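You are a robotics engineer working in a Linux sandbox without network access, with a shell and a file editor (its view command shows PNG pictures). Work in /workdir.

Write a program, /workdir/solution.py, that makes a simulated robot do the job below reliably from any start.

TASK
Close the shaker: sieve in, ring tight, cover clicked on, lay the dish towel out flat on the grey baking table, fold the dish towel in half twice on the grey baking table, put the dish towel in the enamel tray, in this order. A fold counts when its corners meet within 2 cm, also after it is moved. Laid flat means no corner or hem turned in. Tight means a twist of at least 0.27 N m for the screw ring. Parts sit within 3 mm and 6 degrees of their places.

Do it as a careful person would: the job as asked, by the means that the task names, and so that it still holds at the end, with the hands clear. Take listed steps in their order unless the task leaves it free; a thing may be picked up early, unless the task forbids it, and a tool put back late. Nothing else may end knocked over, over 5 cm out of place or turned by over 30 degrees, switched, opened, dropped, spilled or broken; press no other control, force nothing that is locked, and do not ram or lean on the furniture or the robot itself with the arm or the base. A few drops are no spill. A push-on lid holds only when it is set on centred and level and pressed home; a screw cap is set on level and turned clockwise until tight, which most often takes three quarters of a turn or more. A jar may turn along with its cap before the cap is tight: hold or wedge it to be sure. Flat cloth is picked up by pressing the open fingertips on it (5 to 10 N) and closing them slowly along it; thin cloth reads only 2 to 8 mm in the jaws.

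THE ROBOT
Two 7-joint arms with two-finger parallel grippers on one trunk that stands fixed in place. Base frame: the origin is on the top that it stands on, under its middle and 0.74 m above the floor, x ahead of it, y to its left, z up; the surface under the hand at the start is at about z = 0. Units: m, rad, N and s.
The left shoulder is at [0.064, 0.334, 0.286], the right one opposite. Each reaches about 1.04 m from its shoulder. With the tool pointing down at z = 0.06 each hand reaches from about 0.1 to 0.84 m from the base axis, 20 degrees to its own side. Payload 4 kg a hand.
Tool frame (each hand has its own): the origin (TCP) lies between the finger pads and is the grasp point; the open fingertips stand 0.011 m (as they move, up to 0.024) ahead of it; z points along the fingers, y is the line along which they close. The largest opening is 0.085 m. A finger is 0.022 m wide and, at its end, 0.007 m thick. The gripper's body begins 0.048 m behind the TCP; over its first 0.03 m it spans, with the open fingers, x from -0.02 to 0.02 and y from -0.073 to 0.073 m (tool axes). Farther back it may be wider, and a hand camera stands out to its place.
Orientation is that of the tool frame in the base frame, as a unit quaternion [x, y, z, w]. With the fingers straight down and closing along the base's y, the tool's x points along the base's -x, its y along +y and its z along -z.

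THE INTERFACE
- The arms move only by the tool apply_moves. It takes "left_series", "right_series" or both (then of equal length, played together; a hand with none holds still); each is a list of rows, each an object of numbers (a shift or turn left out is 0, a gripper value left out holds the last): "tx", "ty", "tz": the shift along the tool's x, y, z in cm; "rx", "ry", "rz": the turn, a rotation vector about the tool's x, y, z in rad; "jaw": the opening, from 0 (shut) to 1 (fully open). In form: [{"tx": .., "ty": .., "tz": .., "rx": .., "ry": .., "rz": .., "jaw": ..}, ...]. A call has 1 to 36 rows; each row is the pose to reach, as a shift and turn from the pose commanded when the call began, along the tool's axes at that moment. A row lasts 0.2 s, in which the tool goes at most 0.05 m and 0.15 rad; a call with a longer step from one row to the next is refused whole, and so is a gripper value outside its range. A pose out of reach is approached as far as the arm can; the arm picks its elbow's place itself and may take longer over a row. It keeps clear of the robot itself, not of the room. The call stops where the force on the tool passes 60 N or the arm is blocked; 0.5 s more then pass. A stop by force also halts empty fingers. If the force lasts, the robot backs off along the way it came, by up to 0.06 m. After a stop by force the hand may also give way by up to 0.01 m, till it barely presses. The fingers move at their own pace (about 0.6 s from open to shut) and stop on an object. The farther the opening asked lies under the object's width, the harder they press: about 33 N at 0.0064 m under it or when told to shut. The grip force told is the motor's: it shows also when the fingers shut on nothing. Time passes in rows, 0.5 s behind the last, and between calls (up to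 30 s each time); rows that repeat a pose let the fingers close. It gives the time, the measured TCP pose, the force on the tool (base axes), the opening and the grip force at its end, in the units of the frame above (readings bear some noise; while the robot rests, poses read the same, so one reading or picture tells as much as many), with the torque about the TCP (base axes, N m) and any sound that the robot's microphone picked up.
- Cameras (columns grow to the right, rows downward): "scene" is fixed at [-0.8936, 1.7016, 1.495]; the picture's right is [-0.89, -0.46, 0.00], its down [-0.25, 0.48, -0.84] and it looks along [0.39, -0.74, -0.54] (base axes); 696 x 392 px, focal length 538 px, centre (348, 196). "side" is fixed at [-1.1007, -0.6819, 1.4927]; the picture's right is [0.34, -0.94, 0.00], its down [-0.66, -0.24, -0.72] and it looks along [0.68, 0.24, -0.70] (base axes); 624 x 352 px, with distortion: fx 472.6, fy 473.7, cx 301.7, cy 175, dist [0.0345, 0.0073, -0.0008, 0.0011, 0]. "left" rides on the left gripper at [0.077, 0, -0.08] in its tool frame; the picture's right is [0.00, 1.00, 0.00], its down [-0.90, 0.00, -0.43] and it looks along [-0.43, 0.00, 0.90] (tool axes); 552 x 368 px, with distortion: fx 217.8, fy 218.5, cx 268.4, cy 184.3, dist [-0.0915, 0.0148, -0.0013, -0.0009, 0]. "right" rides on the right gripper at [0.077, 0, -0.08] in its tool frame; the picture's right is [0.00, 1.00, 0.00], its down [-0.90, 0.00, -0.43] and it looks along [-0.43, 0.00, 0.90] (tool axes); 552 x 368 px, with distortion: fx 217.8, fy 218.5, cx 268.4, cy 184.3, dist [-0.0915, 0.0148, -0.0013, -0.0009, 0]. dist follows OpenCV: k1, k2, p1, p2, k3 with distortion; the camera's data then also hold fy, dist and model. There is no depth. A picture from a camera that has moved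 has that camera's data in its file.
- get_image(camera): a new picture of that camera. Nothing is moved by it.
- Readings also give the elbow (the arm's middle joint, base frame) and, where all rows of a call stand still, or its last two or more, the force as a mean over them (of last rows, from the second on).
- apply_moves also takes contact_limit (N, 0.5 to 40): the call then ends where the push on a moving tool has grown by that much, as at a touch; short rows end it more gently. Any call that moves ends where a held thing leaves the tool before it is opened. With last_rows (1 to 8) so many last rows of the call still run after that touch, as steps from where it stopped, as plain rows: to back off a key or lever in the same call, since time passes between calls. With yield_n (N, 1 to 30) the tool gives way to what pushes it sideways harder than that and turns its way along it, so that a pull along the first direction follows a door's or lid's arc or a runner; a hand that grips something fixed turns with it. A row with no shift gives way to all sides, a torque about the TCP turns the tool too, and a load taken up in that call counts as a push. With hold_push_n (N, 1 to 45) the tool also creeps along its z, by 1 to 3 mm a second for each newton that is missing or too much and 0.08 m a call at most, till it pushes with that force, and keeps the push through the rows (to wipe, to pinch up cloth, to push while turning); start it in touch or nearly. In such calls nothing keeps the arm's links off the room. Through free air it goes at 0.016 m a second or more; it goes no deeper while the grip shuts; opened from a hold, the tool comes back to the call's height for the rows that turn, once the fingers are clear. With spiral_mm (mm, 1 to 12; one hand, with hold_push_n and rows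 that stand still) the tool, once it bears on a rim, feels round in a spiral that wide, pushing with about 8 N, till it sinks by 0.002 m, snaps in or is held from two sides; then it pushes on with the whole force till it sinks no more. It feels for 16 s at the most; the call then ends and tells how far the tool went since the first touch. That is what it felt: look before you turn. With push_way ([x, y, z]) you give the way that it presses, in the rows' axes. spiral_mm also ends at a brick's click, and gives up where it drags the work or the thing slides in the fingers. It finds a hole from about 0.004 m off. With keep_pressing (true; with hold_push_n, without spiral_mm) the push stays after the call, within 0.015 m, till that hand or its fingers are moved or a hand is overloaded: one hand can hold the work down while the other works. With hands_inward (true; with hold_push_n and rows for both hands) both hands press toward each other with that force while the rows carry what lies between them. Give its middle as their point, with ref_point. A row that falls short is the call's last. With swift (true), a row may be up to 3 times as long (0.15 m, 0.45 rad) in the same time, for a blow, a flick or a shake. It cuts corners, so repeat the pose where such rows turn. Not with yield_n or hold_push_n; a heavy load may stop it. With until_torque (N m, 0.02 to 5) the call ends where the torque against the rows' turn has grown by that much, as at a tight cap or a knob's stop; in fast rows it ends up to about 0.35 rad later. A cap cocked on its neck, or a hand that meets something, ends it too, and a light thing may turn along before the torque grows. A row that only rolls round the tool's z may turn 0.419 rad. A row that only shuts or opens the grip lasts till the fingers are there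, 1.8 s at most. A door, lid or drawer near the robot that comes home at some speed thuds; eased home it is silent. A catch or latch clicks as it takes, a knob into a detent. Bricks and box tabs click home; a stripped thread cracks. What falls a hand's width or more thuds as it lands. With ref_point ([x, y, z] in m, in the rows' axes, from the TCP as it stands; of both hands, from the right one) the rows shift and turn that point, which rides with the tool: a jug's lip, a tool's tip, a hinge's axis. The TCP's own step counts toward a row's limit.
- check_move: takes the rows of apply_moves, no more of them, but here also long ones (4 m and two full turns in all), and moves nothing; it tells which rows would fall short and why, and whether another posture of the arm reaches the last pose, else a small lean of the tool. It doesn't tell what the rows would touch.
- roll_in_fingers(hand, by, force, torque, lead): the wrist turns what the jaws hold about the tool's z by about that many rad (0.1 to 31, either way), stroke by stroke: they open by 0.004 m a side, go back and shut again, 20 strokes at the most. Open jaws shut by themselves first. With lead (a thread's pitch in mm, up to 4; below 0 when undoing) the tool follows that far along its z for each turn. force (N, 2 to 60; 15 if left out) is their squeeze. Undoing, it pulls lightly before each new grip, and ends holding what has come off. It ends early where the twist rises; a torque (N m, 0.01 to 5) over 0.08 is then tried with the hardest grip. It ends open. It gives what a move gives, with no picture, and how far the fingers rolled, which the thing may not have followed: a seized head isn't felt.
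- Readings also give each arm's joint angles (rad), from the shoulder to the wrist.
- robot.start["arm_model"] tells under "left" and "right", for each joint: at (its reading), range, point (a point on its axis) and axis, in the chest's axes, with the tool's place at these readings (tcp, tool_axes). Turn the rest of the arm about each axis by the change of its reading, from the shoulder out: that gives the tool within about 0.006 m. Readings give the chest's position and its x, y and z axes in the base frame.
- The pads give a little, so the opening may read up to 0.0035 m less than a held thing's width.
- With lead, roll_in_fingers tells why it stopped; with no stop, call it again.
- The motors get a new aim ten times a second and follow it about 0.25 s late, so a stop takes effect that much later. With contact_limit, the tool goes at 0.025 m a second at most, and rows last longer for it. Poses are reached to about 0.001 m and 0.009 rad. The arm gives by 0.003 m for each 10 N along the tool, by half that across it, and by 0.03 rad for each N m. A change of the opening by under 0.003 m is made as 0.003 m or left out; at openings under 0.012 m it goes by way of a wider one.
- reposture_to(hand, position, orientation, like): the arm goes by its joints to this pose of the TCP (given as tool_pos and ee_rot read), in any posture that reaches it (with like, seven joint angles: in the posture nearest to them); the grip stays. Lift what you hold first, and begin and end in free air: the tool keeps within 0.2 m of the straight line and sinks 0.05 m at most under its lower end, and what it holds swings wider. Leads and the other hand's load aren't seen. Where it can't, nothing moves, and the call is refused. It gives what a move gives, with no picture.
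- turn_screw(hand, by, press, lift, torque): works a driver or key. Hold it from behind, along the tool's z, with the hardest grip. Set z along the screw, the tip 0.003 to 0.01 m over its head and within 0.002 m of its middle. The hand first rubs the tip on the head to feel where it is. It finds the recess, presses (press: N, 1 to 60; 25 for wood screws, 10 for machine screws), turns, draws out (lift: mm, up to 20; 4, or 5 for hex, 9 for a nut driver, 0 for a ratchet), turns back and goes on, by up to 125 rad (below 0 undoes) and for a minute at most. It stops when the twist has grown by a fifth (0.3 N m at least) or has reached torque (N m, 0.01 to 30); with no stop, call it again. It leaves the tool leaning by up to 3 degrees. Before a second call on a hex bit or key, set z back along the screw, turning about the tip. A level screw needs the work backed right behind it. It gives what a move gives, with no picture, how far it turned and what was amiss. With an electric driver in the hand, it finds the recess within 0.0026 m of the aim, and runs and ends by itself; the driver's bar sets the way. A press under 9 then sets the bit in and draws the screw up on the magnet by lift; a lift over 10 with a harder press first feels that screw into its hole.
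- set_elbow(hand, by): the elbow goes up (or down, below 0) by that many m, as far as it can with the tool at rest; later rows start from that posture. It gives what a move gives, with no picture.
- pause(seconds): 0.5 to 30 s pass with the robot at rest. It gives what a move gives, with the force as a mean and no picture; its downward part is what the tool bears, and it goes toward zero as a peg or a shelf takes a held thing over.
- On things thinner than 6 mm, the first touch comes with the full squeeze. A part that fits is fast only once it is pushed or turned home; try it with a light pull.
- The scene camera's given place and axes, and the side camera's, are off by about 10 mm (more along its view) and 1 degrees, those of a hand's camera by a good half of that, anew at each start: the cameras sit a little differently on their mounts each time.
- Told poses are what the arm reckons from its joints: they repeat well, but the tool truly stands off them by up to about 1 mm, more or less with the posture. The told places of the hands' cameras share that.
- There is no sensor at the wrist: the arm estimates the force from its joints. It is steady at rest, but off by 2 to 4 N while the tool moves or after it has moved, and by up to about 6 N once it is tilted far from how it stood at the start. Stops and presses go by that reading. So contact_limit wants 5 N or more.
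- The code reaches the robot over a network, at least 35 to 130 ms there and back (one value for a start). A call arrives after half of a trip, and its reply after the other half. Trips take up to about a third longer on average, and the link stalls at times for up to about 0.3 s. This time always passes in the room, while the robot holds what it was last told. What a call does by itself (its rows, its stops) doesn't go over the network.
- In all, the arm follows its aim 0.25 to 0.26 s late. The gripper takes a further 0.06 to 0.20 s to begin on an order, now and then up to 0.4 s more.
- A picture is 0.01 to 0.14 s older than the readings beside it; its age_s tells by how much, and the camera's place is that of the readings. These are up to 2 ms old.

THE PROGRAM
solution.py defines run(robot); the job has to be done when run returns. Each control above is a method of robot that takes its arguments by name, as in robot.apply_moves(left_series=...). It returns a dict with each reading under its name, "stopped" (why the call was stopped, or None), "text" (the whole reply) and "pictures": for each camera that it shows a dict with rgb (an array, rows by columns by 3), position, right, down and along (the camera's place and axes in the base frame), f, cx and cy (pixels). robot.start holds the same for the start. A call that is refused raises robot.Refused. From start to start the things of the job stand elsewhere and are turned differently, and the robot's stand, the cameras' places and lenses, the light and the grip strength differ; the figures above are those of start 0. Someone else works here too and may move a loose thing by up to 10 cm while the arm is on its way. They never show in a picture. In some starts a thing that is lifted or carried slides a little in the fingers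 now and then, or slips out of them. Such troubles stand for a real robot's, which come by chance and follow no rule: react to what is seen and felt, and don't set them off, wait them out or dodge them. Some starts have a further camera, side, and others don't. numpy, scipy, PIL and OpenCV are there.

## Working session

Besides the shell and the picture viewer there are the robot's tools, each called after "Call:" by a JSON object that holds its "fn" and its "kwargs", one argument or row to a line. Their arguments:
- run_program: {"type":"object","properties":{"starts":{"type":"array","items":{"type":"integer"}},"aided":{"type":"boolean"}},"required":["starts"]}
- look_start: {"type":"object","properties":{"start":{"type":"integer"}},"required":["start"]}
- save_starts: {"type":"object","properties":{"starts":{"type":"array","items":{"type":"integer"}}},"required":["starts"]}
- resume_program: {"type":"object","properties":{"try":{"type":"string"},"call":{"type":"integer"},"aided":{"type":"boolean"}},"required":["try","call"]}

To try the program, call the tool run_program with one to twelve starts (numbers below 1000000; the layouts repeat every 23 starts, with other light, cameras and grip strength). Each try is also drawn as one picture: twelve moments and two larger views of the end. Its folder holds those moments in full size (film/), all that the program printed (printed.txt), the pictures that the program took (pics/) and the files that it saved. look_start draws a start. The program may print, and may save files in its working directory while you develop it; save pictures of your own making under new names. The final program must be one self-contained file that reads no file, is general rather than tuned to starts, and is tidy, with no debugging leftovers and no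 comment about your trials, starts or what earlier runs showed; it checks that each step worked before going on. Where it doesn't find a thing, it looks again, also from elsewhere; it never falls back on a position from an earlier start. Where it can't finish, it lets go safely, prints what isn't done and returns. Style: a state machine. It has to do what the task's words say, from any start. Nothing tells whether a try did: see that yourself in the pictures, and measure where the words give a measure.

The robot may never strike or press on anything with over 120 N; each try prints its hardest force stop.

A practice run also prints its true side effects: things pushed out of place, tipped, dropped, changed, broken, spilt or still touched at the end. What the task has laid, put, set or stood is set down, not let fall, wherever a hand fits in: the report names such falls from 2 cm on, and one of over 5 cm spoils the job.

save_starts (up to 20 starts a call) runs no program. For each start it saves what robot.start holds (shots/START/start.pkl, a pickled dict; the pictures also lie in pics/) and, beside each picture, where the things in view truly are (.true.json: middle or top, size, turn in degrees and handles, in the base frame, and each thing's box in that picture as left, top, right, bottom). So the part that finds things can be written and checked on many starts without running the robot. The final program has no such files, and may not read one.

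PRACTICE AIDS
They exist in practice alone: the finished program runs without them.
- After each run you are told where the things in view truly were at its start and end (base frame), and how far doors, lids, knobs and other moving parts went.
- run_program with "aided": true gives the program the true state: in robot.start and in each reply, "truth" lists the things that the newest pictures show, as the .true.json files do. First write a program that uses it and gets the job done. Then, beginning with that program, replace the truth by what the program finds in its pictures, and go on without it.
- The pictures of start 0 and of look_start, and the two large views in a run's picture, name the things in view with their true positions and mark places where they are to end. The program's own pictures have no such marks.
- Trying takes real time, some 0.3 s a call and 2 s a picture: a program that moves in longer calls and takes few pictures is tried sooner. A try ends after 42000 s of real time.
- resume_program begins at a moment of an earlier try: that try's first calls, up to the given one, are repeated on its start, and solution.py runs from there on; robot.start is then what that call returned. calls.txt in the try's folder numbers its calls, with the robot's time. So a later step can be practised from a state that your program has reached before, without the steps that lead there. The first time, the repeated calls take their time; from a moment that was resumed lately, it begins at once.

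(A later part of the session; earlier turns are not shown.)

```bash
cd /workdir; cat src/f_towel.py | head -c 29000
```

```text
# ---------------------------------------------------------------- handling the towel

THINNEST = 0.0013               # jaws that read less have only nipped the hem


def touching(point, axes, width, clearance, out):
    """Where the TCP stands when the pads are just over a point near an edge of the cloth; `out` leads off the cloth.

    A pitched hand touches with one corner of each pad, which has to be on the cloth as well as the pad's middle.
    """
    raised = axes[:, 0] * np.clip(0.11 * axes[2, 0], -0.011, 0.011)
    share = np.clip(0.5 - 0.7 * unit(raised) @ out, 0, 1)
    return at_height(point, clearance) - axes[:, 2] * tip_ahead(width) + raised * (share, share, 1)


def holding(point, axes, width=None):
    """The pose in which the shut fingertips are at a point."""
    return to(point - axes[:, 2] * tip_ahead(0), axes, width)


def leaning(way, angle):
    """The turn that leans a hand's wrist toward a level direction."""
    return turned(np.cross(Z, way) * angle)


def trailing(depth, run):
    """Steps (along, up) that lay hanging cloth down such that its hem is drawn along from the first touch."""
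    lying = np.array([length for length in (1e-4, 0.012, 0.03, 0.06, 0.1, 0.15, 0.2) if length < 0.7 * depth])
    pull, hanging = 0.4 * lying, depth - lying
    drawn = (run - depth) * 0.8 * np.minimum(0.3 + lying / 0.02, 1)
    return [*zip(drawn + lying + pull * np.arcsinh(hanging / pull), np.hypot(hanging, pull) - pull), (run, 0.013)]


def outward(corners):
    """The ways in which the corners of a polygon point."""
    sides = unit(np.roll(corners, -1, axis=0) - corners)
    return unit(np.roll(sides, 1, axis=0) - sides)


def off_wall(position):
    """The nearest place in which a hand can turn freely."""
    return np.minimum(position, (0.6, 1, 1))


def yaw_of(axes):
    return heading(axes[:, 1]) - PI / 2


def wrist_roll(hand, position, yaw):
    """About how far the last joint of a hand that points down is from the middle of its range."""
    return wrapped(yaw - PI - heading(position - SHOULDER[hand]))


def pinch_axes(hand, point, way, turn=0.0):
    """A hand's axes for a pinch that closes along `way` as nearly as reach allows and can then make that turn."""
    offset, pitch = np.mgrid[-1.5:1.51:0.05, -0.6:0.61:0.025].reshape(2, -1)
    easy = heading(point - SHOULDER[hand]) + PI + 0.4 * SIDE[hand] - turn / 2
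    yaw = easy + wrapped(heading(way) + PI / 2 + offset - easy, PI)
    wrist = norm((point - SHOULDER[hand])[:2] + 0.31 * (np.sin(pitch) * [np.cos(yaw), np.sin(yaw)]).T)
    centres, radii = hand_spheres(-Z * tip_ahead(0), np.eye(3), 0.04)
    wallward = -np.c_[np.cos(yaw) * np.cos(pitch), np.sin(yaw), np.cos(yaw) * np.sin(pitch)]
    body = point[0] + (wallward @ centres.T + radii - 0.07 * centres[:, 2])[:, -10:].max(axis=1)
    trouble = np.abs(wrist - np.clip(wrist, 0.275, 0.7)) + np.maximum(body + 0.016 - WALL_X, 0)
    best = np.argmin(offset ** 2 + pitch ** 2 + 100 * trouble)
    return down(yaw[best], pitch[best])


def corner_keys(spots):
    """Given a point and the way out at a corner for each hand: key poses by the fingertips' inset and height."""
    axes = {h: pinch_axes(h, *spots[h]) for h in spots}

    def key(inset, height, lean=0.0, width=None):
        tilted = {h: leaning(out, lean) @ axes[h] for h, (_, out) in spots.items()}
        return {h: to(touching(point - out * inset, tilted[h], 0, height, out), tilted[h], width)
                for h, (point, out) in spots.items()}

    return key


class Towel:
    """What all work on the towel shares: looking at it, pinching it up and letting it go."""

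    MIDDLE = vec(0.48, 0, 0)    # of the free part of the table in front of both arms
    SURVEY = {h: to((0.49, 0.18 * SIDE[h], 0.28), inward(h, 0), OPEN) for h in HANDS}
    ASIDE = {h: to((0.47, 0.45 * SIDE[h], 0.25), inward(h, 0.6), OPEN) for h in HANDS}

    def __init__(self, arms, eyes, board, red_things):
        self.arms, self.eyes, self.board = arms, eyes, board
        self.red_things = red_things    # outlines of what must not be taken for the towel

    def take_posture(self):
        self.arms.go({h: to(at_height(self.arms.place(h), 0.28), width=OPEN) for h in HANDS})
        for hand in HANDS[::-1]:
            self.arms.reposture(hand, *self.SURVEY[hand][:2])

    def approach(self, key):
        """Move empty hands through free air; each wrist turns away from the wall, and the way that it can go."""
        arms, keys = self.arms, [{}, {}, {}]
        for hand, (goal, axes, width) in key.items():
            start, now = arms.place(hand), arms.axes(hand)
            turn = (wrist_roll(hand, goal, yaw_of(axes)) - wrist_roll(hand, start, yaw_of(now))
                    + heading(goal - SHOULDER[hand]) - heading(start - SHOULDER[hand]))
            if start[0] > 0.6:
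                keys[0][hand] = to(off_wall(start))
            if abs(turn) > 2.8:
                keys[1][hand] = to(off_wall(at_height((start + goal) / 2, max(start[2], goal[2]))),
                                   down(yaw_of(now) + turn / 2), width)
            keys[2][hand] = to(off_wall(goal), axes, width)
        for part in keys + [key] * any(goal[0] > 0.6 for goal, _, _ in key.values()):
            if part:
                arms.leave(part)

    def outline(self, *hands, centre=MIDDLE, reach=(0.25, 0.38), height=0.002):
        outline = Outline(Plan([self.eyes.look(h) for h in hands], centre, reach, self.red_things, height))
        draw(self.arms, outline)  # DEV
        return outline

    def survey(self, height=0.002):
        """Look down on the working area with both cameras; a flipped wrist or a drifted elbow is set right."""
        with contextlib.suppress(Failed):
            self.approach(self.SURVEY)
        for hand, (position, axes, _) in self.SURVEY.items():
            joints = self.arms.reading[hand + '_joint angles']
            if joints[5] < 0 or abs(joints[2]) > 1.1 or norm(self.arms.place(hand) - position) > 0.01:
                self.arms.reposture(hand, position, axes)
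        return self.outline(*HANDS, height=height)

    def find(self):
        """Points of the towel, wherever it lies."""
        stations = [('right', (0.36, -0.22, 0.24), down(1.1 * PI)), *[(h, *self.SURVEY[h][:2]) for h in HANDS],
                    ('right', (0.42, -0.6, 0.28), down(0.8 * PI, 0.1)), ('left', (0.38, 0.3, 0.28), down(PI))]
        for hand, position, axes in stations:
            points = red_patch(self.eyes.look_from(hand, vec(*position), axes), self.red_things)
            if points is not None:
                return points
        raise Failed('the towel was not found')

    def clear(self, tip):
        """Whether the fingers have room round a tip."""
        return self.board.beyond(tip.place)[0] > 0.04 and tip.place[0] < WALL_X - 0.03

    def holds(self, hand):
        return 0.0006 < self.arms.width(hand) < 0.02

    def check_hold(self, *hands):
        for hand in hands:
            if not self.holds(hand):
                raise Failed(f'the {hand} hand does not hold the towel')

    def pinch(self, spots, width, push=7, clearance=0.004, step=0.0, until=0.0):
        """Pinch the cloth up from the table; spots gives a point, the hand's axes and the way out for each hand.

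        Where the outer finger stands beside the cloth, the hand tilts so that it is lower by `step`.
        """
        arms, widths = self.arms, [width] * 3 + list(np.arange(width - 0.01, max(until + 0.004, 0.012), -0.01)) + [until]

        def tilted(hand, opening):
            _, axes, out = spots[hand]
            return leaning(out, math.asin(step / (max(opening, 0.016) + 0.004))) @ axes

        def pose(hand, opening):
            shift = (tilted(hand, width) - tilted(hand, opening))[:, 2] * 0.02
            return goals[hand] + shift, tilted(hand, opening), opening

        goals = {h: touching(spots[h][0], tilted(h, width), width, clearance, spots[h][2]) for h in spots}
        self.approach({h: to(goals[h] + Z * 0.06, tilted(h, width), width) for h in spots})
        arms.leave({h: to(goals[h]) for h in spots})
        rows = {h + '_series': arms.series(h, [pose(h, w) for w in widths]) for h in spots}
        arms.call('apply_moves', **rows, hold_push_n=push)
        snap(self.eyes, 'shut', list(spots))  # DEV

    def release(self, *hands, width=0.04):
        """Open these hands where they are and lift them off the cloth."""
        self.arms.leave({**{h: to(width=width) for h in hands}, 'rows': 2})
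        self.arms.leave({h: to(self.arms.place(h) + Z * 0.06) for h in hands})

    def check_layers(self, hands, thinnest, thickest):
        """Let go again unless the jaws' openings show the right number of layers."""
        if not all(thinnest < self.arms.width(h) < thickest for h in hands):
            self.release(*hands, width=0.05)
            raise Failed('the fingers did not get the right layers')

    def let_go(self):
        """Lay down in the working area what the hands still hold, and open them."""
        arms, held = self.arms, [h for h in HANDS if self.holds(h)]
        arms.leave({h: to(at_height(arms.place(h), max(arms.place(h)[2], 0.09)), None, 0 if h in held else 0.04) for h in HANDS})
        goals = {h: vec(0.47, arms.place(h)[1], 0.04) for h in held}
        if len(held) == 1:
            self.approach({OTHER[held[0]]: self.ASIDE[OTHER[held[0]]]})
            goals[held[0]][1] = 0.28 * SIDE[held[0]]
        if held:
            arms.leave({h: to(goals[h] + Z * 0.05, down(yaw_of(arms.axes(h)))) for h in held})
            arms.leave({h: to(goals[h]) for h in held})
            self.release(*held)


class Spreading(Towel):
    """Untangles the towel and lays it out flat, with its long sides across in front of the robot."""

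    NEAR, FAR = 0.28, 0.7       # between which the towel is laid

    def pinch_tips(self, tips, turns, inset=0.012, width=0.046):
        """Pinch up tips of the towel, such that the hands can make these turns afterwards."""
        points = {h: tip.place - tip.out * inset for h, tip in tips.items()}
        self.pinch({h: (points[h], pinch_axes(h, points[h], tip.out, turns[h]), tip.out) for h, tip in tips.items()},
                   width, step=0.0012)
        self.arms.leave({h: to(self.arms.place(h) + Z * 0.025) for h in tips})

    def take(self, hand, tip):
        """Grip the towel at a tip, or farther in if the hand stays empty."""
        for inset, width in ((0.011, 0.042), (0.022, 0.07)):
            self.pinch_tips({hand: tip}, {hand: 0}, inset, width)
            if THINNEST < self.arms.width(hand) < 0.012:
                return
            self.release(hand)
        raise Failed('the towel could not be pinched up')

    def take_first(self):
        """Grip the towel by the tip that sticks out farthest; tells with which hand."""
        points = self.find()
        centre = np.median(points, axis=0)
        hand = 'left' if centre[1] > 0.05 else 'right'
        end = points[np.argmax(norm(points - centre) - 2 * np.maximum(0.2 - points[:, 0], 0))]
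        axes = pinch_axes(hand, end, np.cross(Z, end - SHOULDER[hand]))
        self.approach({hand: holding(at_height(end, 0.13), axes, OPEN), OTHER[hand]: self.ASIDE[OTHER[hand]]})
        outline = self.outline(hand, centre=end, reach=(0.2, 0.2))
        tips = [tip for tip in outline.tips() if norm(tip.place - end) < 0.07 and self.clear(tip)]
        if not tips:
            raise Failed('the towel shows no tip')
        tip = max(tips, key=lambda tip: norm(tip.place - centre) - 0.1 * tip.angle)
        say('first', hand, end, tip.place, tip.out, tip.angle)  # DEV
        self.take(hand, tip)
        return hand

    def drag(self, hand):
        """Let the towel hang from one hand and draw it out across the table; gives its outline."""
        arms, other = self.arms, OTHER[hand]

        def pose(y, z, pitch):
            return {hand: to((0.47, SIDE[hand] * y, z), inward(hand, pitch), 0)}

        self.approach({other: self.ASIDE[other]})
        arms.go({hand: to(off_wall(at_height(arms.place(hand), 0.15)))}, pose(0.05, 0.48, 1.1), pose(-0.2, 0.61, 1.42),
                pose(-0.28, 0.61, 1.42), soft=3)
        snap(self.eyes, 'hang', [other])  # DEV
        arms.go(pose(-0.17, 0.55, 1.35), pose(0.1, 0.29, 1.0), {**pose(0.34, 0.06, 0.6), other: self.SURVEY[other]},
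                pose(0.4, 0.04, 0.6), soft=3)
        self.check_hold(hand)
        return self.outline(other)

    def untangle(self, tips=()):
        """Hand over hand until two opposite corners are held, then lay the towel out by them."""
        arms, tip = self.arms, min(tips, key=lambda tip: tip.angle, default=None)
        if tip is None:
            hand = self.take_first()
        else:
            hand = 'left' if tip.place[1] > 0 else 'right'
            self.approach({OTHER[hand]: self.ASIDE[OTHER[hand]]})
            self.take(hand, tip)
        for least in (0.55, 0.44, 0.44, 0):
            tips, other = self.drag(hand).tips(), OTHER[hand]
            if not tips:
                raise Failed("the towel's tail is not in view")
            tail = max(tips, key=lambda tip: norm(tip.place - arms.place(hand)))
            length = norm((tail.place - arms.place(hand))[:2])
            say('tail', tail.place, tail.angle, 'length', length)  # DEV
            self.take(other, tail)
            if length > least:
                return self.lay_out({h: inward(h, 0) for h in HANDS}, 1, 0.28, 0.28)
            self.release(hand)
            hand = other

    def spread(self, ends, centre):
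        """Lift the towel by the ends of a long hem and lay it out with the other side up."""
        tips = dict(zip(HANDS, sorted(ends, key=lambda end: -end.place[1])))
        way = np.sign(np.cross(centre - tips['right'].place, tips['left'].place - tips['right'].place)[2])
        turns = {h: wrapped(heading(vec(-way, -SIDE[h])) - heading(tips[h].out)) for h in HANDS}
        say('spread', way, turns)  # DEV
        self.pinch_tips(tips, turns)
        self.check_layers(HANDS, THINNEST, 0.005)
        yaws = {h: yaw_of(self.arms.axes(h)) + turns[h] for h in HANDS}
        self.lay_out({h: down(yaws[h] + wrapped(-way * SIDE[h] * PI / 4 - yaws[h], PI)) for h in HANDS}, way, 0.26, 0.32)

    def lay_out(self, upright, way, widest, depth):
        """Let the towel hang between the hands, `depth` long, and lay it down along x, this way."""
        arms, start = self.arms, self.NEAR if way > 0 else self.FAR
        half = min(widest, norm((arms.place('left') - arms.place('right'))[:2]) / 2 - 0.01)

        def both(run, z, aside=0.0, width=0):
            x = start + way * run
            lean = leaning(-X, np.interp(x, (0.3, 0.6, 0.7), (-0.15, 0.2 + 0.4 * z, 0.35 + 1.1 * z)))
            return {h: holding(vec(x, SIDE[h] * (half + aside), z), lean @ leaning(Y * SIDE[h], 0.5) @ upright[h], width)
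                    for h in HANDS}

        arms.go({h: to(off_wall(at_height(arms.place(h), 0.1))) for h in HANDS}, both(0.2, 0.28), both(0.08, 0.37), both(0, 0.37), soft=3)
        self.check_hold(*HANDS)
        arms.go(both(0, 0.37, widest - half), step=0.003, contact_limit=6)
        half = np.subtract(*[arms.place(h) + arms.axes(h)[:, 2] * tip_ahead(0) for h in HANDS])[1] / 2 - 0.003
        snap(self.eyes, 'taut', ['left'])  # DEV
        run = depth + 0.04
        arms.go(both(0, depth + 0.015), *[both(*step) for step in trailing(depth, run)], soft=3)
        self.check_hold(*HANDS)
        snap(self.eyes, 'laid')  # DEV
        arms.go({**both(run, 0.016, 0, 0.03), 'rows': 2})
        arms.leave(both(run, 0.07, 0.02, None))

    def in_place(self, corners):
        """Whether the towel lies such that both hands can work on it."""
        return (unit(corners[1] - corners[0])[1] > 0.97 and abs(corners[:, 1].mean()) < 0.06
                and self.NEAR < corners[:, 0].min() and corners[:, 0].max() < self.FAR - 0.007)

    def square_up(self, corners):
        """Take the skew out of the weave: press on the ends of the shorter diagonal and draw them apart."""
        arms, (left, right) = self.arms, corners[[1, 3] if skew(corners) > 0 else [2, 0]]
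        key = corner_keys({'left': (left, unit(left - right)), 'right': (right, unit(right - left))})
        pulls = np.clip(np.arange(-3, 8) / 5, 0, 1) * (0.0055 + 0.28 * abs(skew(corners)))
        self.approach(key(0.05, 0.05, width=0))
        arms.leave(key(0.05, 0.003))
        arms.call('apply_moves', hold_push_n=14, **{h + '_series': arms.series(h, [key(0.05 - pull, 0.003)[h] for pull in pulls]) for h in HANDS})
        arms.leave({h: to(arms.place(h) + Z * 0.05) for h in HANDS})

    def size_up(self, spots):
        """Look at corners from over the towel and from straight above: a tip that stands up shifts between the views."""
        key, sights = corner_keys(spots), {h: [] for h in spots}
        for move, inset in ((self.approach, 0.125), (self.arms.leave, 0.008)):
            move(key(inset, 0.04, width=0.06))
            for hand, (corner, out) in spots.items():
                view = self.eyes.look(hand)
                reach, breadth = Outline(Plan([view], corner - out * 0.04, (0.12, 0.12), self.red_things, 0.001)).nose(corner, out)
                sights[hand].append((reach, breadth, (corner + out * reach - view.place) @ out / view.place[2]))
        found = {}
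        for hand, (corner, out) in spots.items():
            (reach, own_reach), breadths, slants = np.transpose(sights[hand])
            height = (reach - own_reach) / (slants[0] - slants[1])
            found[hand] = Corner(corner + out * (own_reach - max(height, 0.004)), height, max(breadths.min() / 2, -own_reach))
            say('CORNER', hand, mm(corner[:2]), 'reach', mm([reach, own_reach]), 'breadth', mm(breadths), 'height', mm(height), 'true', nearest_corner(self.arms, corner, out))  # DEV
        return found

    def bend_back(self, spots):
        """Grip standing tips clear of the table and bend them the other way by peeling them back; tells which hands did."""
        arms, key = self.arms, corner_keys(spots)
        arms.leave(key(0, 0.003, width=0.055))
        arms.leave({**key(0, 0.003, width=0), 'rows': 3})
        held = [h for h in spots if self.holds(h)]
        if held:
            key = corner_keys({h: spots[h] for h in held})
            with contextlib.suppress(Parted):
                arms.go(key(0.005, 0.02), key(0.04, 0.04, 0.15), key(0.075, 0.02, 0.3), key(0.08, 0.005, 0.3), {'rows': 2},
                        key(0.05, 0.035), key(0.004, 0.014), step=0.02)
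        self.release(*spots, width=0.035)
        return held

    def smooth(self, corners, most):
        """Take the creases out of two corners, one for each hand, if they stand up or lack more than `most`."""
        spots, seen = dict(corners), {}
        for tries_left in (3, 2, 1, 0):
            seen.update(self.size_up(spots))
            creased = {h: (seen[h].crease, out) for h, (_, out) in spots.items() if seen[h].lack > most or seen[h].height > 0.0045}
            held = self.bend_back(creased) if creased and tries_left else ()
            spots = {h: spots[h] for h in creased if h in held or seen[h].height > 0.006}
            if not spots:
                break
        return seen

    def wipe(self, corner, out, missing):
        """Wipe a corner outward, which opens it if it lies turned over on top, and press it down."""
        hand = 'left' if corner[1] > 0 else 'right'
        key, start = corner_keys({hand: (corner, out)}), 0.045 + 2 * missing
        self.approach(key(start, 0.05, width=0))
        for step in (key(start, 0.0045), {**key(0.008, 0.004), 'rows': 6}, {**key(0.008, -0.001), 'rows': 2}, key(0.008, 0.05)):
            self.arms.leave(step)
        snap(self.eyes, 'wiped', [hand])  # DEV


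class Folding(Towel):
    """Folds the towel by lifting it along a middle line and laying it down again, and draws it into the tray."""

    OVER_TRAY = [to(position, down(yaw * PI), OPEN)
                 for position, yaw in (((0.2, -0.63, 0.31), 0.8), ((0.36, -0.6, 0.33), 1), ((0.2, -0.74, 0.3), 0.6))]

    def grip_line(self, ends, axes, width, clearance, thinnest):
        """Pinch the towel up across a line, at both its ends; ends gives the point on the edge for each hand."""
        outs = {h: unit(ends[h] - ends[OTHER[h]]) for h in HANDS}
        say('LINE', mm(ends['left']), mm(ends['right']))  # DEV
        self.pinch({h: (ends[h] - outs[h] * 0.017, axes[h], outs[h]) for h in HANDS}, width, 10, clearance, until=0.022)
        self.arms.leave({h: to(self.arms.place(h) + Z * 0.007) for h in HANDS})
        self.arms.leave({**{h: to(width=0) for h in HANDS}, 'rows': 4})
        snap(self.eyes, 'closed')  # DEV
        self.check_layers(HANDS, thinnest, 0.007)

    def centred(self, ends, axes, width):
        """The ends of the upper layer's middle line, from close by.

        At the crease it lies halfway between the edges. At the hems, where the lower layer may stick out, a stripe shows it.
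        """
        along = unit(ends['left'] - ends['right'])
        across = np.cross(Z, along)
        self.approach({h: to(ends[h] - along * SIDE[h] * 0.017 + Z * 0.09, axes, width) for h in HANDS})
        (middle, stripe), (other_middle, other_stripe) = (
            Plan([self.eyes.look(h)], ends[h], (0.22, 0.1), self.red_things, 0.004).section(ends[h], across, -along * SIDE[h]) for h in HANDS)
        say('CENTRED', mm(list(ends.values())), np.round(vec(middle, stripe, other_middle, other_stripe) * 1000, 1))  # DEV
        return {'left': ends['left'] + across * middle, 'right': ends['right'] + across * (other_stripe + middle - stripe)}

    def fold(self, depth, end, turn, way, leans, lowest):
        """Lift the gripped line, turn it, and lay the towel down along `way` so that the line comes to `end`."""
        arms, run = self.arms, depth + 0.1
        held = {h: (arms.place(h) + arms.axes(h)[:, 2] * tip_ahead(0), arms.axes(h)) for h in HANDS}
        middle, start = sum(point for point, _ in held.values()) / 2, end - way * run

        def both(place, z, share, turn=turn, width=0, back=0.0):
            spin, tilts = turned(Z * turn), {h: leaning(way, lean * share) for h, lean in zip(HANDS, leans)}
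            return {h: holding(at_height(place + spin @ (point - middle), z) + tilts[h][:, 2] * back, tilts[h] @ spin @ axes, width)
                    for h, (point, axes) in held.items()}

        shares = np.linspace(0, 1, 2 + int(abs(turn) / 0.4))
        arms.go(both(middle, depth * 0.8, 0, 0),
                *[both(middle + (start - middle) * u, depth + 0.028, getattr(self, 'first', 0.3) * u, turn * u) for u in shares], soft=3)
        self.check_hold(*HANDS)
        snap(self.eyes, 'apex', ['right'])  # DEV
        steps = trailing(depth, run - 0.015) + [(run, lowest)]
        arms.go(*[both(start + way * along, up, np.interp(along / (run - 0.015), (0.3, 1), (getattr(self, 'first', 0.3), 1))) for along, up in steps], soft=3)
        self.check_hold(*HANDS)
        snap(self.eyes, 'landed', ['right'])  # DEV
        arms.leave({**both(end, 0.018, 1, width=0.025), 'rows': 2})
        arms.leave(both(end + way * 0.01, 0.02, 0.6, width=None, back=0.06))

    def first_fold(self, outline, corners):
        """The short hems come together; the crease ends up on the left."""
        ends = {'left': outline.middle(*corners[:2]), 'right': outline.middle(*corners[2:])}
        back, far = unit(ends['right'] - ends['left']), ends['left'][0]
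        off_the_wall = {'left': np.interp(far, (0.65, 0.7), (0.25, 0.6)), 'right': np.interp(far, (0.65, 0.7), (0, 0.55))}
        self.grip_line(ends, {h: leaning(back, off_the_wall[h]) @ down(heading(back)) for h in HANDS}, 0.051, 0.003, THINNEST)
        self.fold(LONG / 2 - 0.012, vec(0.46, 0.13, 0), -heading(-back), Y, (0.6, 0.6), 0.013)

    def second_fold(self, outline, corners):
        """The long hems come together; the new crease ends up on the right."""
        ends = dict(zip(HANDS, sorted((outline.middle(*corners[:2]), outline.middle(*corners[2:])), key=lambda end: -end[1])))
        yaw, way = heading(ends['left'] - ends['right']), unit(vec(0.1, -1, 0))
        ends = self.centred(ends, down(yaw), 0.052)
        if hasattr(self, 'aim'): ends = self.aim(ends)  # DEV
        self.grip_line(ends, dict.fromkeys(HANDS, down(yaw)), 0.052, 0.006, 0.0028)
        self.fold(SHORT / 2 - 0.015, vec(0.44, -0.06, 0), wrapped(heading(way) - PI / 2 - yaw), way, (0.7, 0.9), 0.009)

    def find_tray(self):
        views = []
        for station in self.OVER_TRAY:
            self.approach({**self.SURVEY, 'right': station})
            views.append(self.eyes.look('right'))
            try:
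                return Tray(views)
            except Failed:
                pass
        raise Failed('the tray was not found')

    @staticmethod
    def tow_path(tip, back, tray):
        """The way for the towing fingers, from a curve for the point 0.2 m behind them that the towel turns about."""
        trail = tray.axes @ turned(Z * 0.68)[:, 0]
        first, last = tip + back * 0.225, tray.centre - tray.axes @ (0.092, 0.057, 0) + trail * 0.2
        knots = np.array([first, (0.44, -0.33, 0), last + trail * 0.16, last])
        curve = CubicHermiteSpline((0, 1), knots[::3], 3 * np.diff(knots, axis=0)[::2])
        shares = np.linspace(0.12, 1, 10)
        return curve(shares) + 0.2 * unit(curve(shares, 1)), unit(curve(shares, 1))

    def put_away(self, corners, tray):
        """Grip all layers at the corner where the creases meet, and tow the towel over the table into the tray."""
        arms, index = self.arms, np.argmin(corners @ (1, 1, 0))
        tip, out = corners[index], outward(corners)[index]
        axes = pinch_axes('right', tip, out, 0.3)
        self.pinch({'right': (tip - out * 0.0255, axes, out)}, 0.065, 8, 0.008, step=0.0048)
        self.check_layers(('right',), 0.0028, 0.018)
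        keys = [holding(at_height(tip - out * 0.01, 0.021), axes, 0)]
        points, ways = self.tow_path(tip, unit(corners[index - 2] - tip), tray)
        for point, way in zip(points, ways):
            aside = (point - SHOULDER['right']) * [1, 1, 0]
            lean = leaning(unit(aside), np.clip((0.29 - norm(aside)) / 0.3, 0, 0.5))
            height = min(np.interp(tray.beyond(point), (0.03, 0.16), (0.09, 0.022)), 0.04 + 0.7 * norm(point - points[-1]))
            keys.append(holding(at_height(point, height), lean @ turned(Z * (heading(way) - heading(out))) @ axes))
        for k in (3, 6, 8) if getattr(self, 'trace', 0) else (): arms.move('right', *keys[:k - getattr(self, 'k', 0)], soft=3); keys = keys[k - getattr(self, 'k', 0):]; self.k = k; snap(self.eyes, 'tow', ['right'])  # DEV
        arms.move('right', *keys, to(keys[-1][0] - Z * 0.024), soft=3)
        self.check_hold('right')
        snap(self.eyes, 'towed', ['right'])  # DEV
        self.release('right', width=0.03)

    def lies_in(self, tray):
        """Whether all of the towel lies inside the tray's rim."""
        self.approach({'right': self.OVER_TRAY[0]})
        view = self.eyes.look('right')
        outline = Outline(Plan([view], tray.centre, (0.26, 0.26), height=0.012))
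        draw(self.arms, outline)  # DEV
        say('INSIDE', Tray([view]).beyond(outline.points).max(), outline.rectangle(LONG / 2, SHORT / 2, 0.03) is not None)  # DEV
        return Tray([view]).beyond(outline.points).max() < 0.005
```

```bash
cd /workdir; cat src/a_base.py; cat dev/hooks.py; cat dev/build.py
```

```text
"""Close a shaker, then lay out, fold and put away a dish towel, with two arms and their hand cameras."""
import collections
import contextlib
import itertools
import math
import os, pickle, time  # DEV

import cv2
import numpy as np
from scipy.interpolate import CubicHermiteSpline
from scipy.ndimage import gaussian_filter1d, minimum_filter1d
from scipy.optimize import least_squares
from scipy.spatial.transform import Rotation as Rot

PI = math.pi
X, Y, Z = np.eye(3)
HANDS = ('left', 'right')
SIDE = {'left': 1, 'right': -1}
OTHER = {'left': 'right', 'right': 'left'}
SHOULDER = {h: np.array([0.06, 0.33 * SIDE[h], 0.286]) for h in HANDS}
OPEN = 0.085                    # widest opening of the jaws
LOOK_DOWN = 0.44                # pitch of a hand whose camera looks straight down
WALL_X, WALL_Y = 0.73, -0.925
CUPBOARD_X, CUPBOARD_Z = 0.405, 0.745
_log = []  # DEV
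def say(*a):  # DEV
    if not _log: _log.append(open('log.txt', 'a', buffering=1))  # DEV
    print(*[np.round(x, 4).tolist() if isinstance(x, (np.ndarray, float)) else x for x in a], file=_log[0])  # DEV


class Failed(Exception):
    """A step did not work out; the state machine decides what follows."""


class Parted(Failed):
    """A move ended because something that the fingers touched has left them."""


# ---------------------------------------------------------------- geometry

def vec(*values):
    return np.array(values, float)


def norm(v):
    return np.linalg.norm(v, axis=-1)


def unit(v):
    return np.asarray(v, float) / np.maximum(norm(v), 1e-12)[..., None]


def turned(rotvec):
    return Rot.from_rotvec(rotvec).as_matrix()


def at_height(p, z):
    return vec(p[0], p[1], z)


def heading(v):
    return math.atan2(v[1], v[0])


def wrapped(angle, period=2 * PI):
    return (angle + period / 2) % period - period / 2


def down(yaw, pitch=0.0):
    """Fingers down. At yaw pi the camera is on the +x side; pitch leans the fingers toward the camera."""
    return turned(Z * yaw) @ np.diag([-1.0, 1.0, -1.0]) @ turned(Y * pitch)


def inward(hand, pitch, swing=0.0):
    """Fingers leaning toward the other arm with the camera beneath; swing points them toward +x."""
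    return down(PI + SIDE[hand] * (PI / 2 + swing), -pitch)


def tip_ahead(width):
    """How far the fingertips stand ahead of the TCP at an opening."""
    return 0.011 + 0.013 * (1 - (width / OPEN) ** 2)


def to(position=None, axes=None, width=None):
    """One hand's part of a key pose; what is left out stays as it is."""
    return None if position is None else np.array(position, float), axes, width


def hand_spheres(position, axes, width):
    """Centres and radii of spheres that stand for the fingers, the gripper, its camera and the wrist."""
    tip, half = tip_ahead(width), width / 2
    finger = [(half + 0.0035, tip - 0.003, 0.003), (half + 0.005, tip - 0.016, 0.005),
              (half + 0.009, tip - 0.034, 0.008), (0.6 * half + 0.036, -0.06, 0.013)]
    balls = [(x * max(0.004, 0.011 - r), y * s, z, r) for y, z, r in finger for x in (-1, 1) for s in (-1, 1)]
    balls += [(0, 0, -0.075, 0.03), (0, 0, -0.11, 0.042), (0, 0, -0.2, 0.05), (0, 0, -0.31, 0.055),
              (0.077, 0, -0.085, 0.025), (0.06, 0, -0.17, 0.04)]
    balls = np.array(balls)
    return position + balls[:, :3] @ axes.T, balls[:, 3]


def room_clearance(position, axes):
    """Distance of a hand's body from the table, the walls and the cupboard."""
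    centres, radii = hand_spheres(position, axes, 0.04)
    x, y, z = centres[-10:].T
    cupboard = np.hypot(np.maximum(CUPBOARD_X - x, 0), np.maximum(CUPBOARD_Z - z, 0))
    return (np.min([cupboard, WALL_X - x, y - WALL_Y, z], axis=0) - radii[-10:]).min()


# ---------------------------------------------------------------- motion

class Chain:
    """Kinematics of one arm, used to choose plain elbow-up postures."""

    def __init__(self, start, hand):
        model, chest = start['arm_model'][hand], np.array(start['chest position'])
        self.at, self.range = np.array(model['at']), np.array(model['range'])
        self.points, self.axes = np.array(model['point']) + chest, unit(model['axis'])
        self.tcp = np.array(model['tcp']) + chest
        self.tool = Rot.from_matrix(np.array(model['tool_axes']).T).as_matrix()

    def forward(self, joints):
        axes, shift = np.eye(3), np.zeros(3)
        for point, step in zip(self.points, turned(self.axes * (joints - self.at)[:, None])):
            shift, axes = shift + axes @ (point - step @ point), axes @ step
        return axes @ self.tcp + shift, axes @ self.tool

    def posture(self, position, axes):
        def misfit(joints):
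            p, r = self.forward(joints)
            return np.r_[(p - position) * 10, Rot.from_matrix(r.T @ axes).as_rotvec() * 3,
                         joints * [0, 0.002, 0.02, 0, 0.004, 0, 0.002]]

        low, high = self.range[:, 0] + 0.05, self.range[:, 1] - 0.05
        low[5] = 0.05
        base = heading(position - self.points[0]) * self.axes[0][2]
        seeds = [np.clip([base, 0.5, 0, 1.6, 0, 1.0, roll], low + 0.01, high - 0.01) for roll in (0, 2, -2)]
        return min((least_squares(misfit, q, bounds=(low, high)) for q in seeds), key=lambda fit: fit.cost).x


class Arms:
    """Moves both hands through key poses given in the base frame, and keeps the newest readings."""

    def __init__(self, robot):
        self.robot, self.reading = robot, robot.start
        self.calls, self.truth = 0, robot.start.get('truth')  # DEV
        if 'arm_model' not in robot.start: robot.start['arm_model'] = pickle.load(open('/workdir/shots/0/start.pkl', 'rb'))['arm_model']; robot.start.setdefault('chest position', [0, 0, 0.2858])  # DEV
        self.chain = {h: Chain(robot.start, h) for h in HANDS}

    def place(self, hand):
        return np.array(self.reading[hand + '_tool_pos'])

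    def axes(self, hand):
        return Rot.from_quat(self.reading[hand + '_ee_rot']).as_matrix()

    def width(self, hand):
        return self.reading[hand + '_gripper_width']

    def force(self, hand):
        return np.array(self.reading[hand + '_force'])

    def call(self, control, **arguments):
        t0 = time.time(); self.calls += 1  # DEV
        try:
            reply = getattr(self.robot, control)(**arguments)
        except self.robot.Refused as refusal:
            say(self.calls, control, 'REFUSED', refusal)  # DEV
            raise Failed(f'{control} was refused: {refusal}') from None
        if 'left_tool_pos' in reply:
            self.reading = reply
            say(self.calls, control[:5], 't=%.1f(%d)' % (reply['time'], time.time() - t0), *['%s %s F%s w%.4f g%d' % (h[0], np.round(self.place(h), 4).tolist(), reply[h + '_force'], self.width(h), reply[h + '_gripper_force']) for h in HANDS if h + '_series' in arguments or arguments.get('hand') == h])  # DEV
            [say('    |', l[:200]) for l in reply['text'].split('\n') if not l.startswith(('time:', 'left_', 'right_', 'chest', 'left joints', 'right joints', 'stops so'))]  # DEV
        if control == 'check_move' and 'short' in reply['text']: say(self.calls, 'check', reply['text'][:150])  # DEV
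        if reply.get('truth'): self.truth = reply['truth']  # DEV
        return reply

    def series(self, hand, poses):
        """Rows for apply_moves that lead through these poses."""
        origin, frame = self.place(hand), self.axes(hand)
        rows = []
        for position, axes, width in poses:
            change = np.r_[frame.T @ (position - origin) * 100, Rot.from_matrix(frame.T @ axes).as_rotvec()]
            rows.append(dict(zip(('tx', 'ty', 'tz', 'rx', 'ry', 'rz'), change.tolist())))
            if width is not None:
                rows[-1]['jaw'] = float(np.clip(width / OPEN, 0, 1))
        return rows

    def path(self, keys, step, soft):
        """One pose per row and hand. Corners are rounded over `soft` rows, else the ends are eased."""
        hands = [h for h in HANDS if any(h in key for key in keys)]
        now = {h: (self.place(h), self.axes(h)) for h in hands}
        poses = {h: [] for h in hands}
        for index, key in enumerate(keys):
            legs, count = {}, key.get('rows', 1)
            for h in hands:
                (p, r), (q, s, width) = now[h], key.get(h, to())
                now[h] = q, s = p if q is None else q, r if s is None else s
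                legs[h] = p, r, q - p, Rot.from_matrix(r.T @ s).as_rotvec(), width
                count = max(count, math.ceil(max(norm(q - p) / step, norm(legs[h][3]) / 0.135)))
            shares = [1.0] * count
            if not soft and count >= 3 and index == len(keys) - 1:
                shares[-1:] = [0.7, 0.3]
            if not soft and count >= 3 and index == 0:
                shares[:1] = [0.3, 0.7]
            for u in np.cumsum(shares) / sum(shares):
                for h, (p, r, shift, turn, width) in legs.items():
                    poses[h].append((p + shift * u, r @ turned(turn * u), width))
        for h in hands if soft else ():
            padded = [(self.place(h), self.axes(h), None)] * (soft - 1) + poses[h] + poses[h][-1:] * (soft - 1)
            windows = [padded[i:i + soft] for i in range(len(padded) - soft + 1)]
            poses[h] = [(np.mean([p for p, _, _ in w], axis=0),
                         Rot.from_matrix([r for _, r, _ in w]).mean().as_matrix(), w[0][2]) for w in windows]
        return poses

    def go(self, *keys, step=0.046, soft=0, **options):
        """Move through key poses, each a dict of hand: to(...), with 'rows' for its least duration."""
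        poses = self.path(keys, step, soft)
        for h, rows in poses.items():
            least = min(0.008, room_clearance(self.place(h), self.axes(h)) - 0.002)
            if min(room_clearance(p, r) for p, r, _ in rows) < least:
                raise Failed(f'the {h} hand would come too near the furniture')
        count = len(next(iter(poses.values())))
        size = math.ceil(count / math.ceil(count / 36))
        for first in range(0, count, size):
            rows = {h + '_series': self.series(h, poses[h][first:first + size]) for h in poses}
            reply = self.call('apply_moves', **rows, **options)
            if 'out of reach' in reply['text']:
                raise Failed('a pose was out of reach')
            if reply['stopped'] and 'as was asked' not in reply['text']:
                raise (Parted if 'left the tool' in reply['text'] else Failed)(reply['stopped'])
            if reply['stopped']:
                break
        return reply

    def move(self, hand, *keys, **options):
        return self.go(*[{hand: key} for key in keys], **options)

    def grip(self, hand, width, rows=2):
        return self.go({hand: to(width=width), 'rows': rows})

    def leave(self, key, **options):
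        """Move to one key pose with fingers that are not meant to keep what they touch."""
        for _ in range(3):
            try:
                return self.go(key, **options)
            except Parted:
                pass
        return self.go(key, **options)

    def settle(self, hand, position, axes):
        """Take out what is left of the arm's following error."""
        if norm((self.place(hand) - position)[:2]) > 0.0005:
            self.go({hand: to(position, axes), 'rows': 2})

    def feel(self, hand, shift, limit=6):
        """Move slowly until the hand or its load touches something; tells whether it did."""
        return bool(self.move(hand, to(self.place(hand) + shift), step=0.004, contact_limit=limit)['stopped'])

    def reaches(self, hand, *keys):
        poses = self.path([{hand: key} for key in keys], 1.0, 0)[hand]
        if min(room_clearance(p, r) for p, r, _ in poses) < 0.008:
            return False
        poses = poses[::-1][::math.ceil(len(poses) / 12)][::-1] if len(poses) > 36 else poses
        return 'fall short' not in self.call('check_move', **{hand + '_series': self.series(hand, poses)})['text']

    def reposture(self, hand, position, axes):
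        position = np.array(position, float)
        self.call('reposture_to', hand=hand, position=position.tolist(),
                  orientation=Rot.from_matrix(axes).as_quat().tolist(),
                  like=self.chain[hand].posture(position, axes).tolist())

    def travel(self, hand, position, axes, width=None):
        """Go through free air: straight if the arm can, else by its joints."""
        if self.reaches(hand, to(position, axes, width)):
            self.move(hand, to(position, axes, width))
        else:
            self.reposture(hand, position, axes)
            if width is not None:
                self.grip(hand, width)

def keep(arms, camera, picture, cam=None, tag=''):
    name='p%03d%s'%(arms.calls,camera[0])
    d=dict(picture); d['last']={k:v for k,v in arms.reading.items() if k not in('pictures','arm_model')}; d['truth']=arms.truth; d['cam']=camera
    if cam: d['mount']=cam.mount.copy(); d['grey']=cam.grey
    pickle.dump(d,open(name+'.pkl','wb'))
    cv2.imwrite(name+tag+'.png',picture['rgb'][:,:,::-1])
    if not tag: say(arms.calls,'pic',name)
def thing(arms,name):
    if not isinstance(name,str): name={'can':'shaker can','sieve':'sieve top','ring':'screw ring','cover':'dust cover'}[name.name]
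    t=next((t for t in arms.truth or [] if t['name']==name),None)
    return t and {k:v for k,v in t.items() if k in('centre','tilt','own_corners','lies_open','yaw')}
    
def corners(arms):
    return np.array(thing(arms,'dish towel')['own_corners'])
def gaps(arms,tag):
    t=thing(arms,'dish towel')
    if not t: return say('GAPS',tag,'unseen')
    c=np.array(t['own_corners']); D=lambda i,j:int(1000*norm(c[i]-c[j]))
    say('GAPS',tag,' '.join('(%d %d %d)'%tuple(np.round(p*1000)) for p in c),'01:%d 32:%d 03:%d 12:%d 02:%d 13:%d'%(D(0,1),D(3,2),D(0,3),D(1,2),D(0,2),D(1,3)),t.get('lies_open'))
def snap(eyes,tag,hands=HANDS):
    for h in hands:
        p=eyes.arms.call('get_image',camera=h)['pictures'][h]; keep(eyes.arms,h,p,eyes.cameras.get(h),tag)
    gaps(eyes.arms,tag)
def lowest(arms):
    t=thing(arms,'dish towel')
    if not t: return 'unseen'
    c=np.array(t['own_corners']); return 'true', int(c[:,2].argmin()), c[c[:,2].argmin()].tolist()
def draw(arms,o):
    p=o.plan; im=cv2.applyColorMap(np.clip((p.dye+0.2)*200,0,255).astype(np.uint8),cv2.COLORMAP_TURBO)
    for q,tr in zip(((o.points-p.origin)*1000).astype(int),o.true): im[q[0],q[1]]=255*tr
    t=thing(arms,'dish towel')
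    for i,c in enumerate(t['own_corners'] if t else []):
        q=((np.array(c)-p.origin)*1000).astype(int); cv2.circle(im,(int(q[1]),int(q[0])),2,(255,0,255),-1)
    for tip in o.tips():
        q=((tip.place-p.origin)*1000).astype(int); r=(q+tip.out*30).astype(int); cv2.line(im,(int(q[1]),int(q[0])),(int(r[1]),int(r[0])),(255,255,255) if tip.angle<1.9 else (0,0,0),2)
    cv2.imwrite('p%03dmap.png'%arms.calls,im[::-1,::-1]); gaps(arms,'survey')
def start_no(): return int(os.getcwd().split('start')[-1])
def setup(robot):
    job=Job(robot); arms,eyes,sh=job.arms,job.eyes,job.shaker; f='/workdir/dev/state_%d.pkl'%start_no()
    if not os.path.exists(f):
        sh.prepare()
        pickle.dump(({h:(c.mount,c.grey) for h,c in eyes.cameras.items()},sh.can,[RING.solid(*sh.loose[RING])] if RING in sh.loose else []),open(f,'wb'))
    cams,can,red=pickle.load(open(f,'rb'))
    job.spreading,job.folding=[k(arms,eyes,Board(vec(0.135,0.16,0,0.1,0.125)),red) for k in (Spreading,Folding)]
    for h in HANDS: eyes.cameras[h].mount,eyes.cameras[h].grey=cams[h]
    return job
def peek(eyes,hand='left'):
    eyes.arms.call('get_image',camera=hand); return corners(eyes.arms)
def mm(v): return np.round(np.array(v)*1000).astype(int).tolist()
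def restore(robot,run):
    import glob
    job=Job(robot); arms,eyes=job.arms,job.eyes
    for h in HANDS:
        d=pickle.load(open(sorted(glob.glob('/workdir/runs/%s/p*%s.pkl'%(run,h[0])))[-1],'rb'))
        eyes.cameras[h].mount,eyes.cameras[h].grey=d['mount'],d['grey']
    job.spreading,job.folding=[k(arms,eyes,Board(vec(0.135,0.16,0,0.1,0.125)),[RING.solid(vec(0.196,0.125,0.087),Z)]) for k in (Spreading,Folding)]
    return job
def nearest_corner(arms,corner,out):
    t=thing(arms,'dish towel')
    if not t: return None
    c=np.array(t['own_corners']); i=int(norm(c-corner).argmin()); return 'c%d'%i, 'd', mm((corner-c[i])@out), 'z', mm(c[i,2])
import sys,glob,re
"usage: build.py [final] [test.py]"
parts=[open(f).read() for f in sorted(glob.glob('/workdir/src/[a-z]_*.py'))]
src=''.join(parts)
args=sys.argv[1:]
if 'final' in args:
    src=''.join(l for l in src.splitlines(True) if not l.rstrip().endswith('# DEV'))
    src=re.sub(r'\n{4,}','\n\n\n',src).rstrip()+'\n'
else:
    src+='\n'+open('/workdir/dev/hooks.py').read()
    for a in args: src+='\n'+open(a).read()
open('/workdir/solution.py','w').write(src)
compile(src,'solution.py','exec')
```

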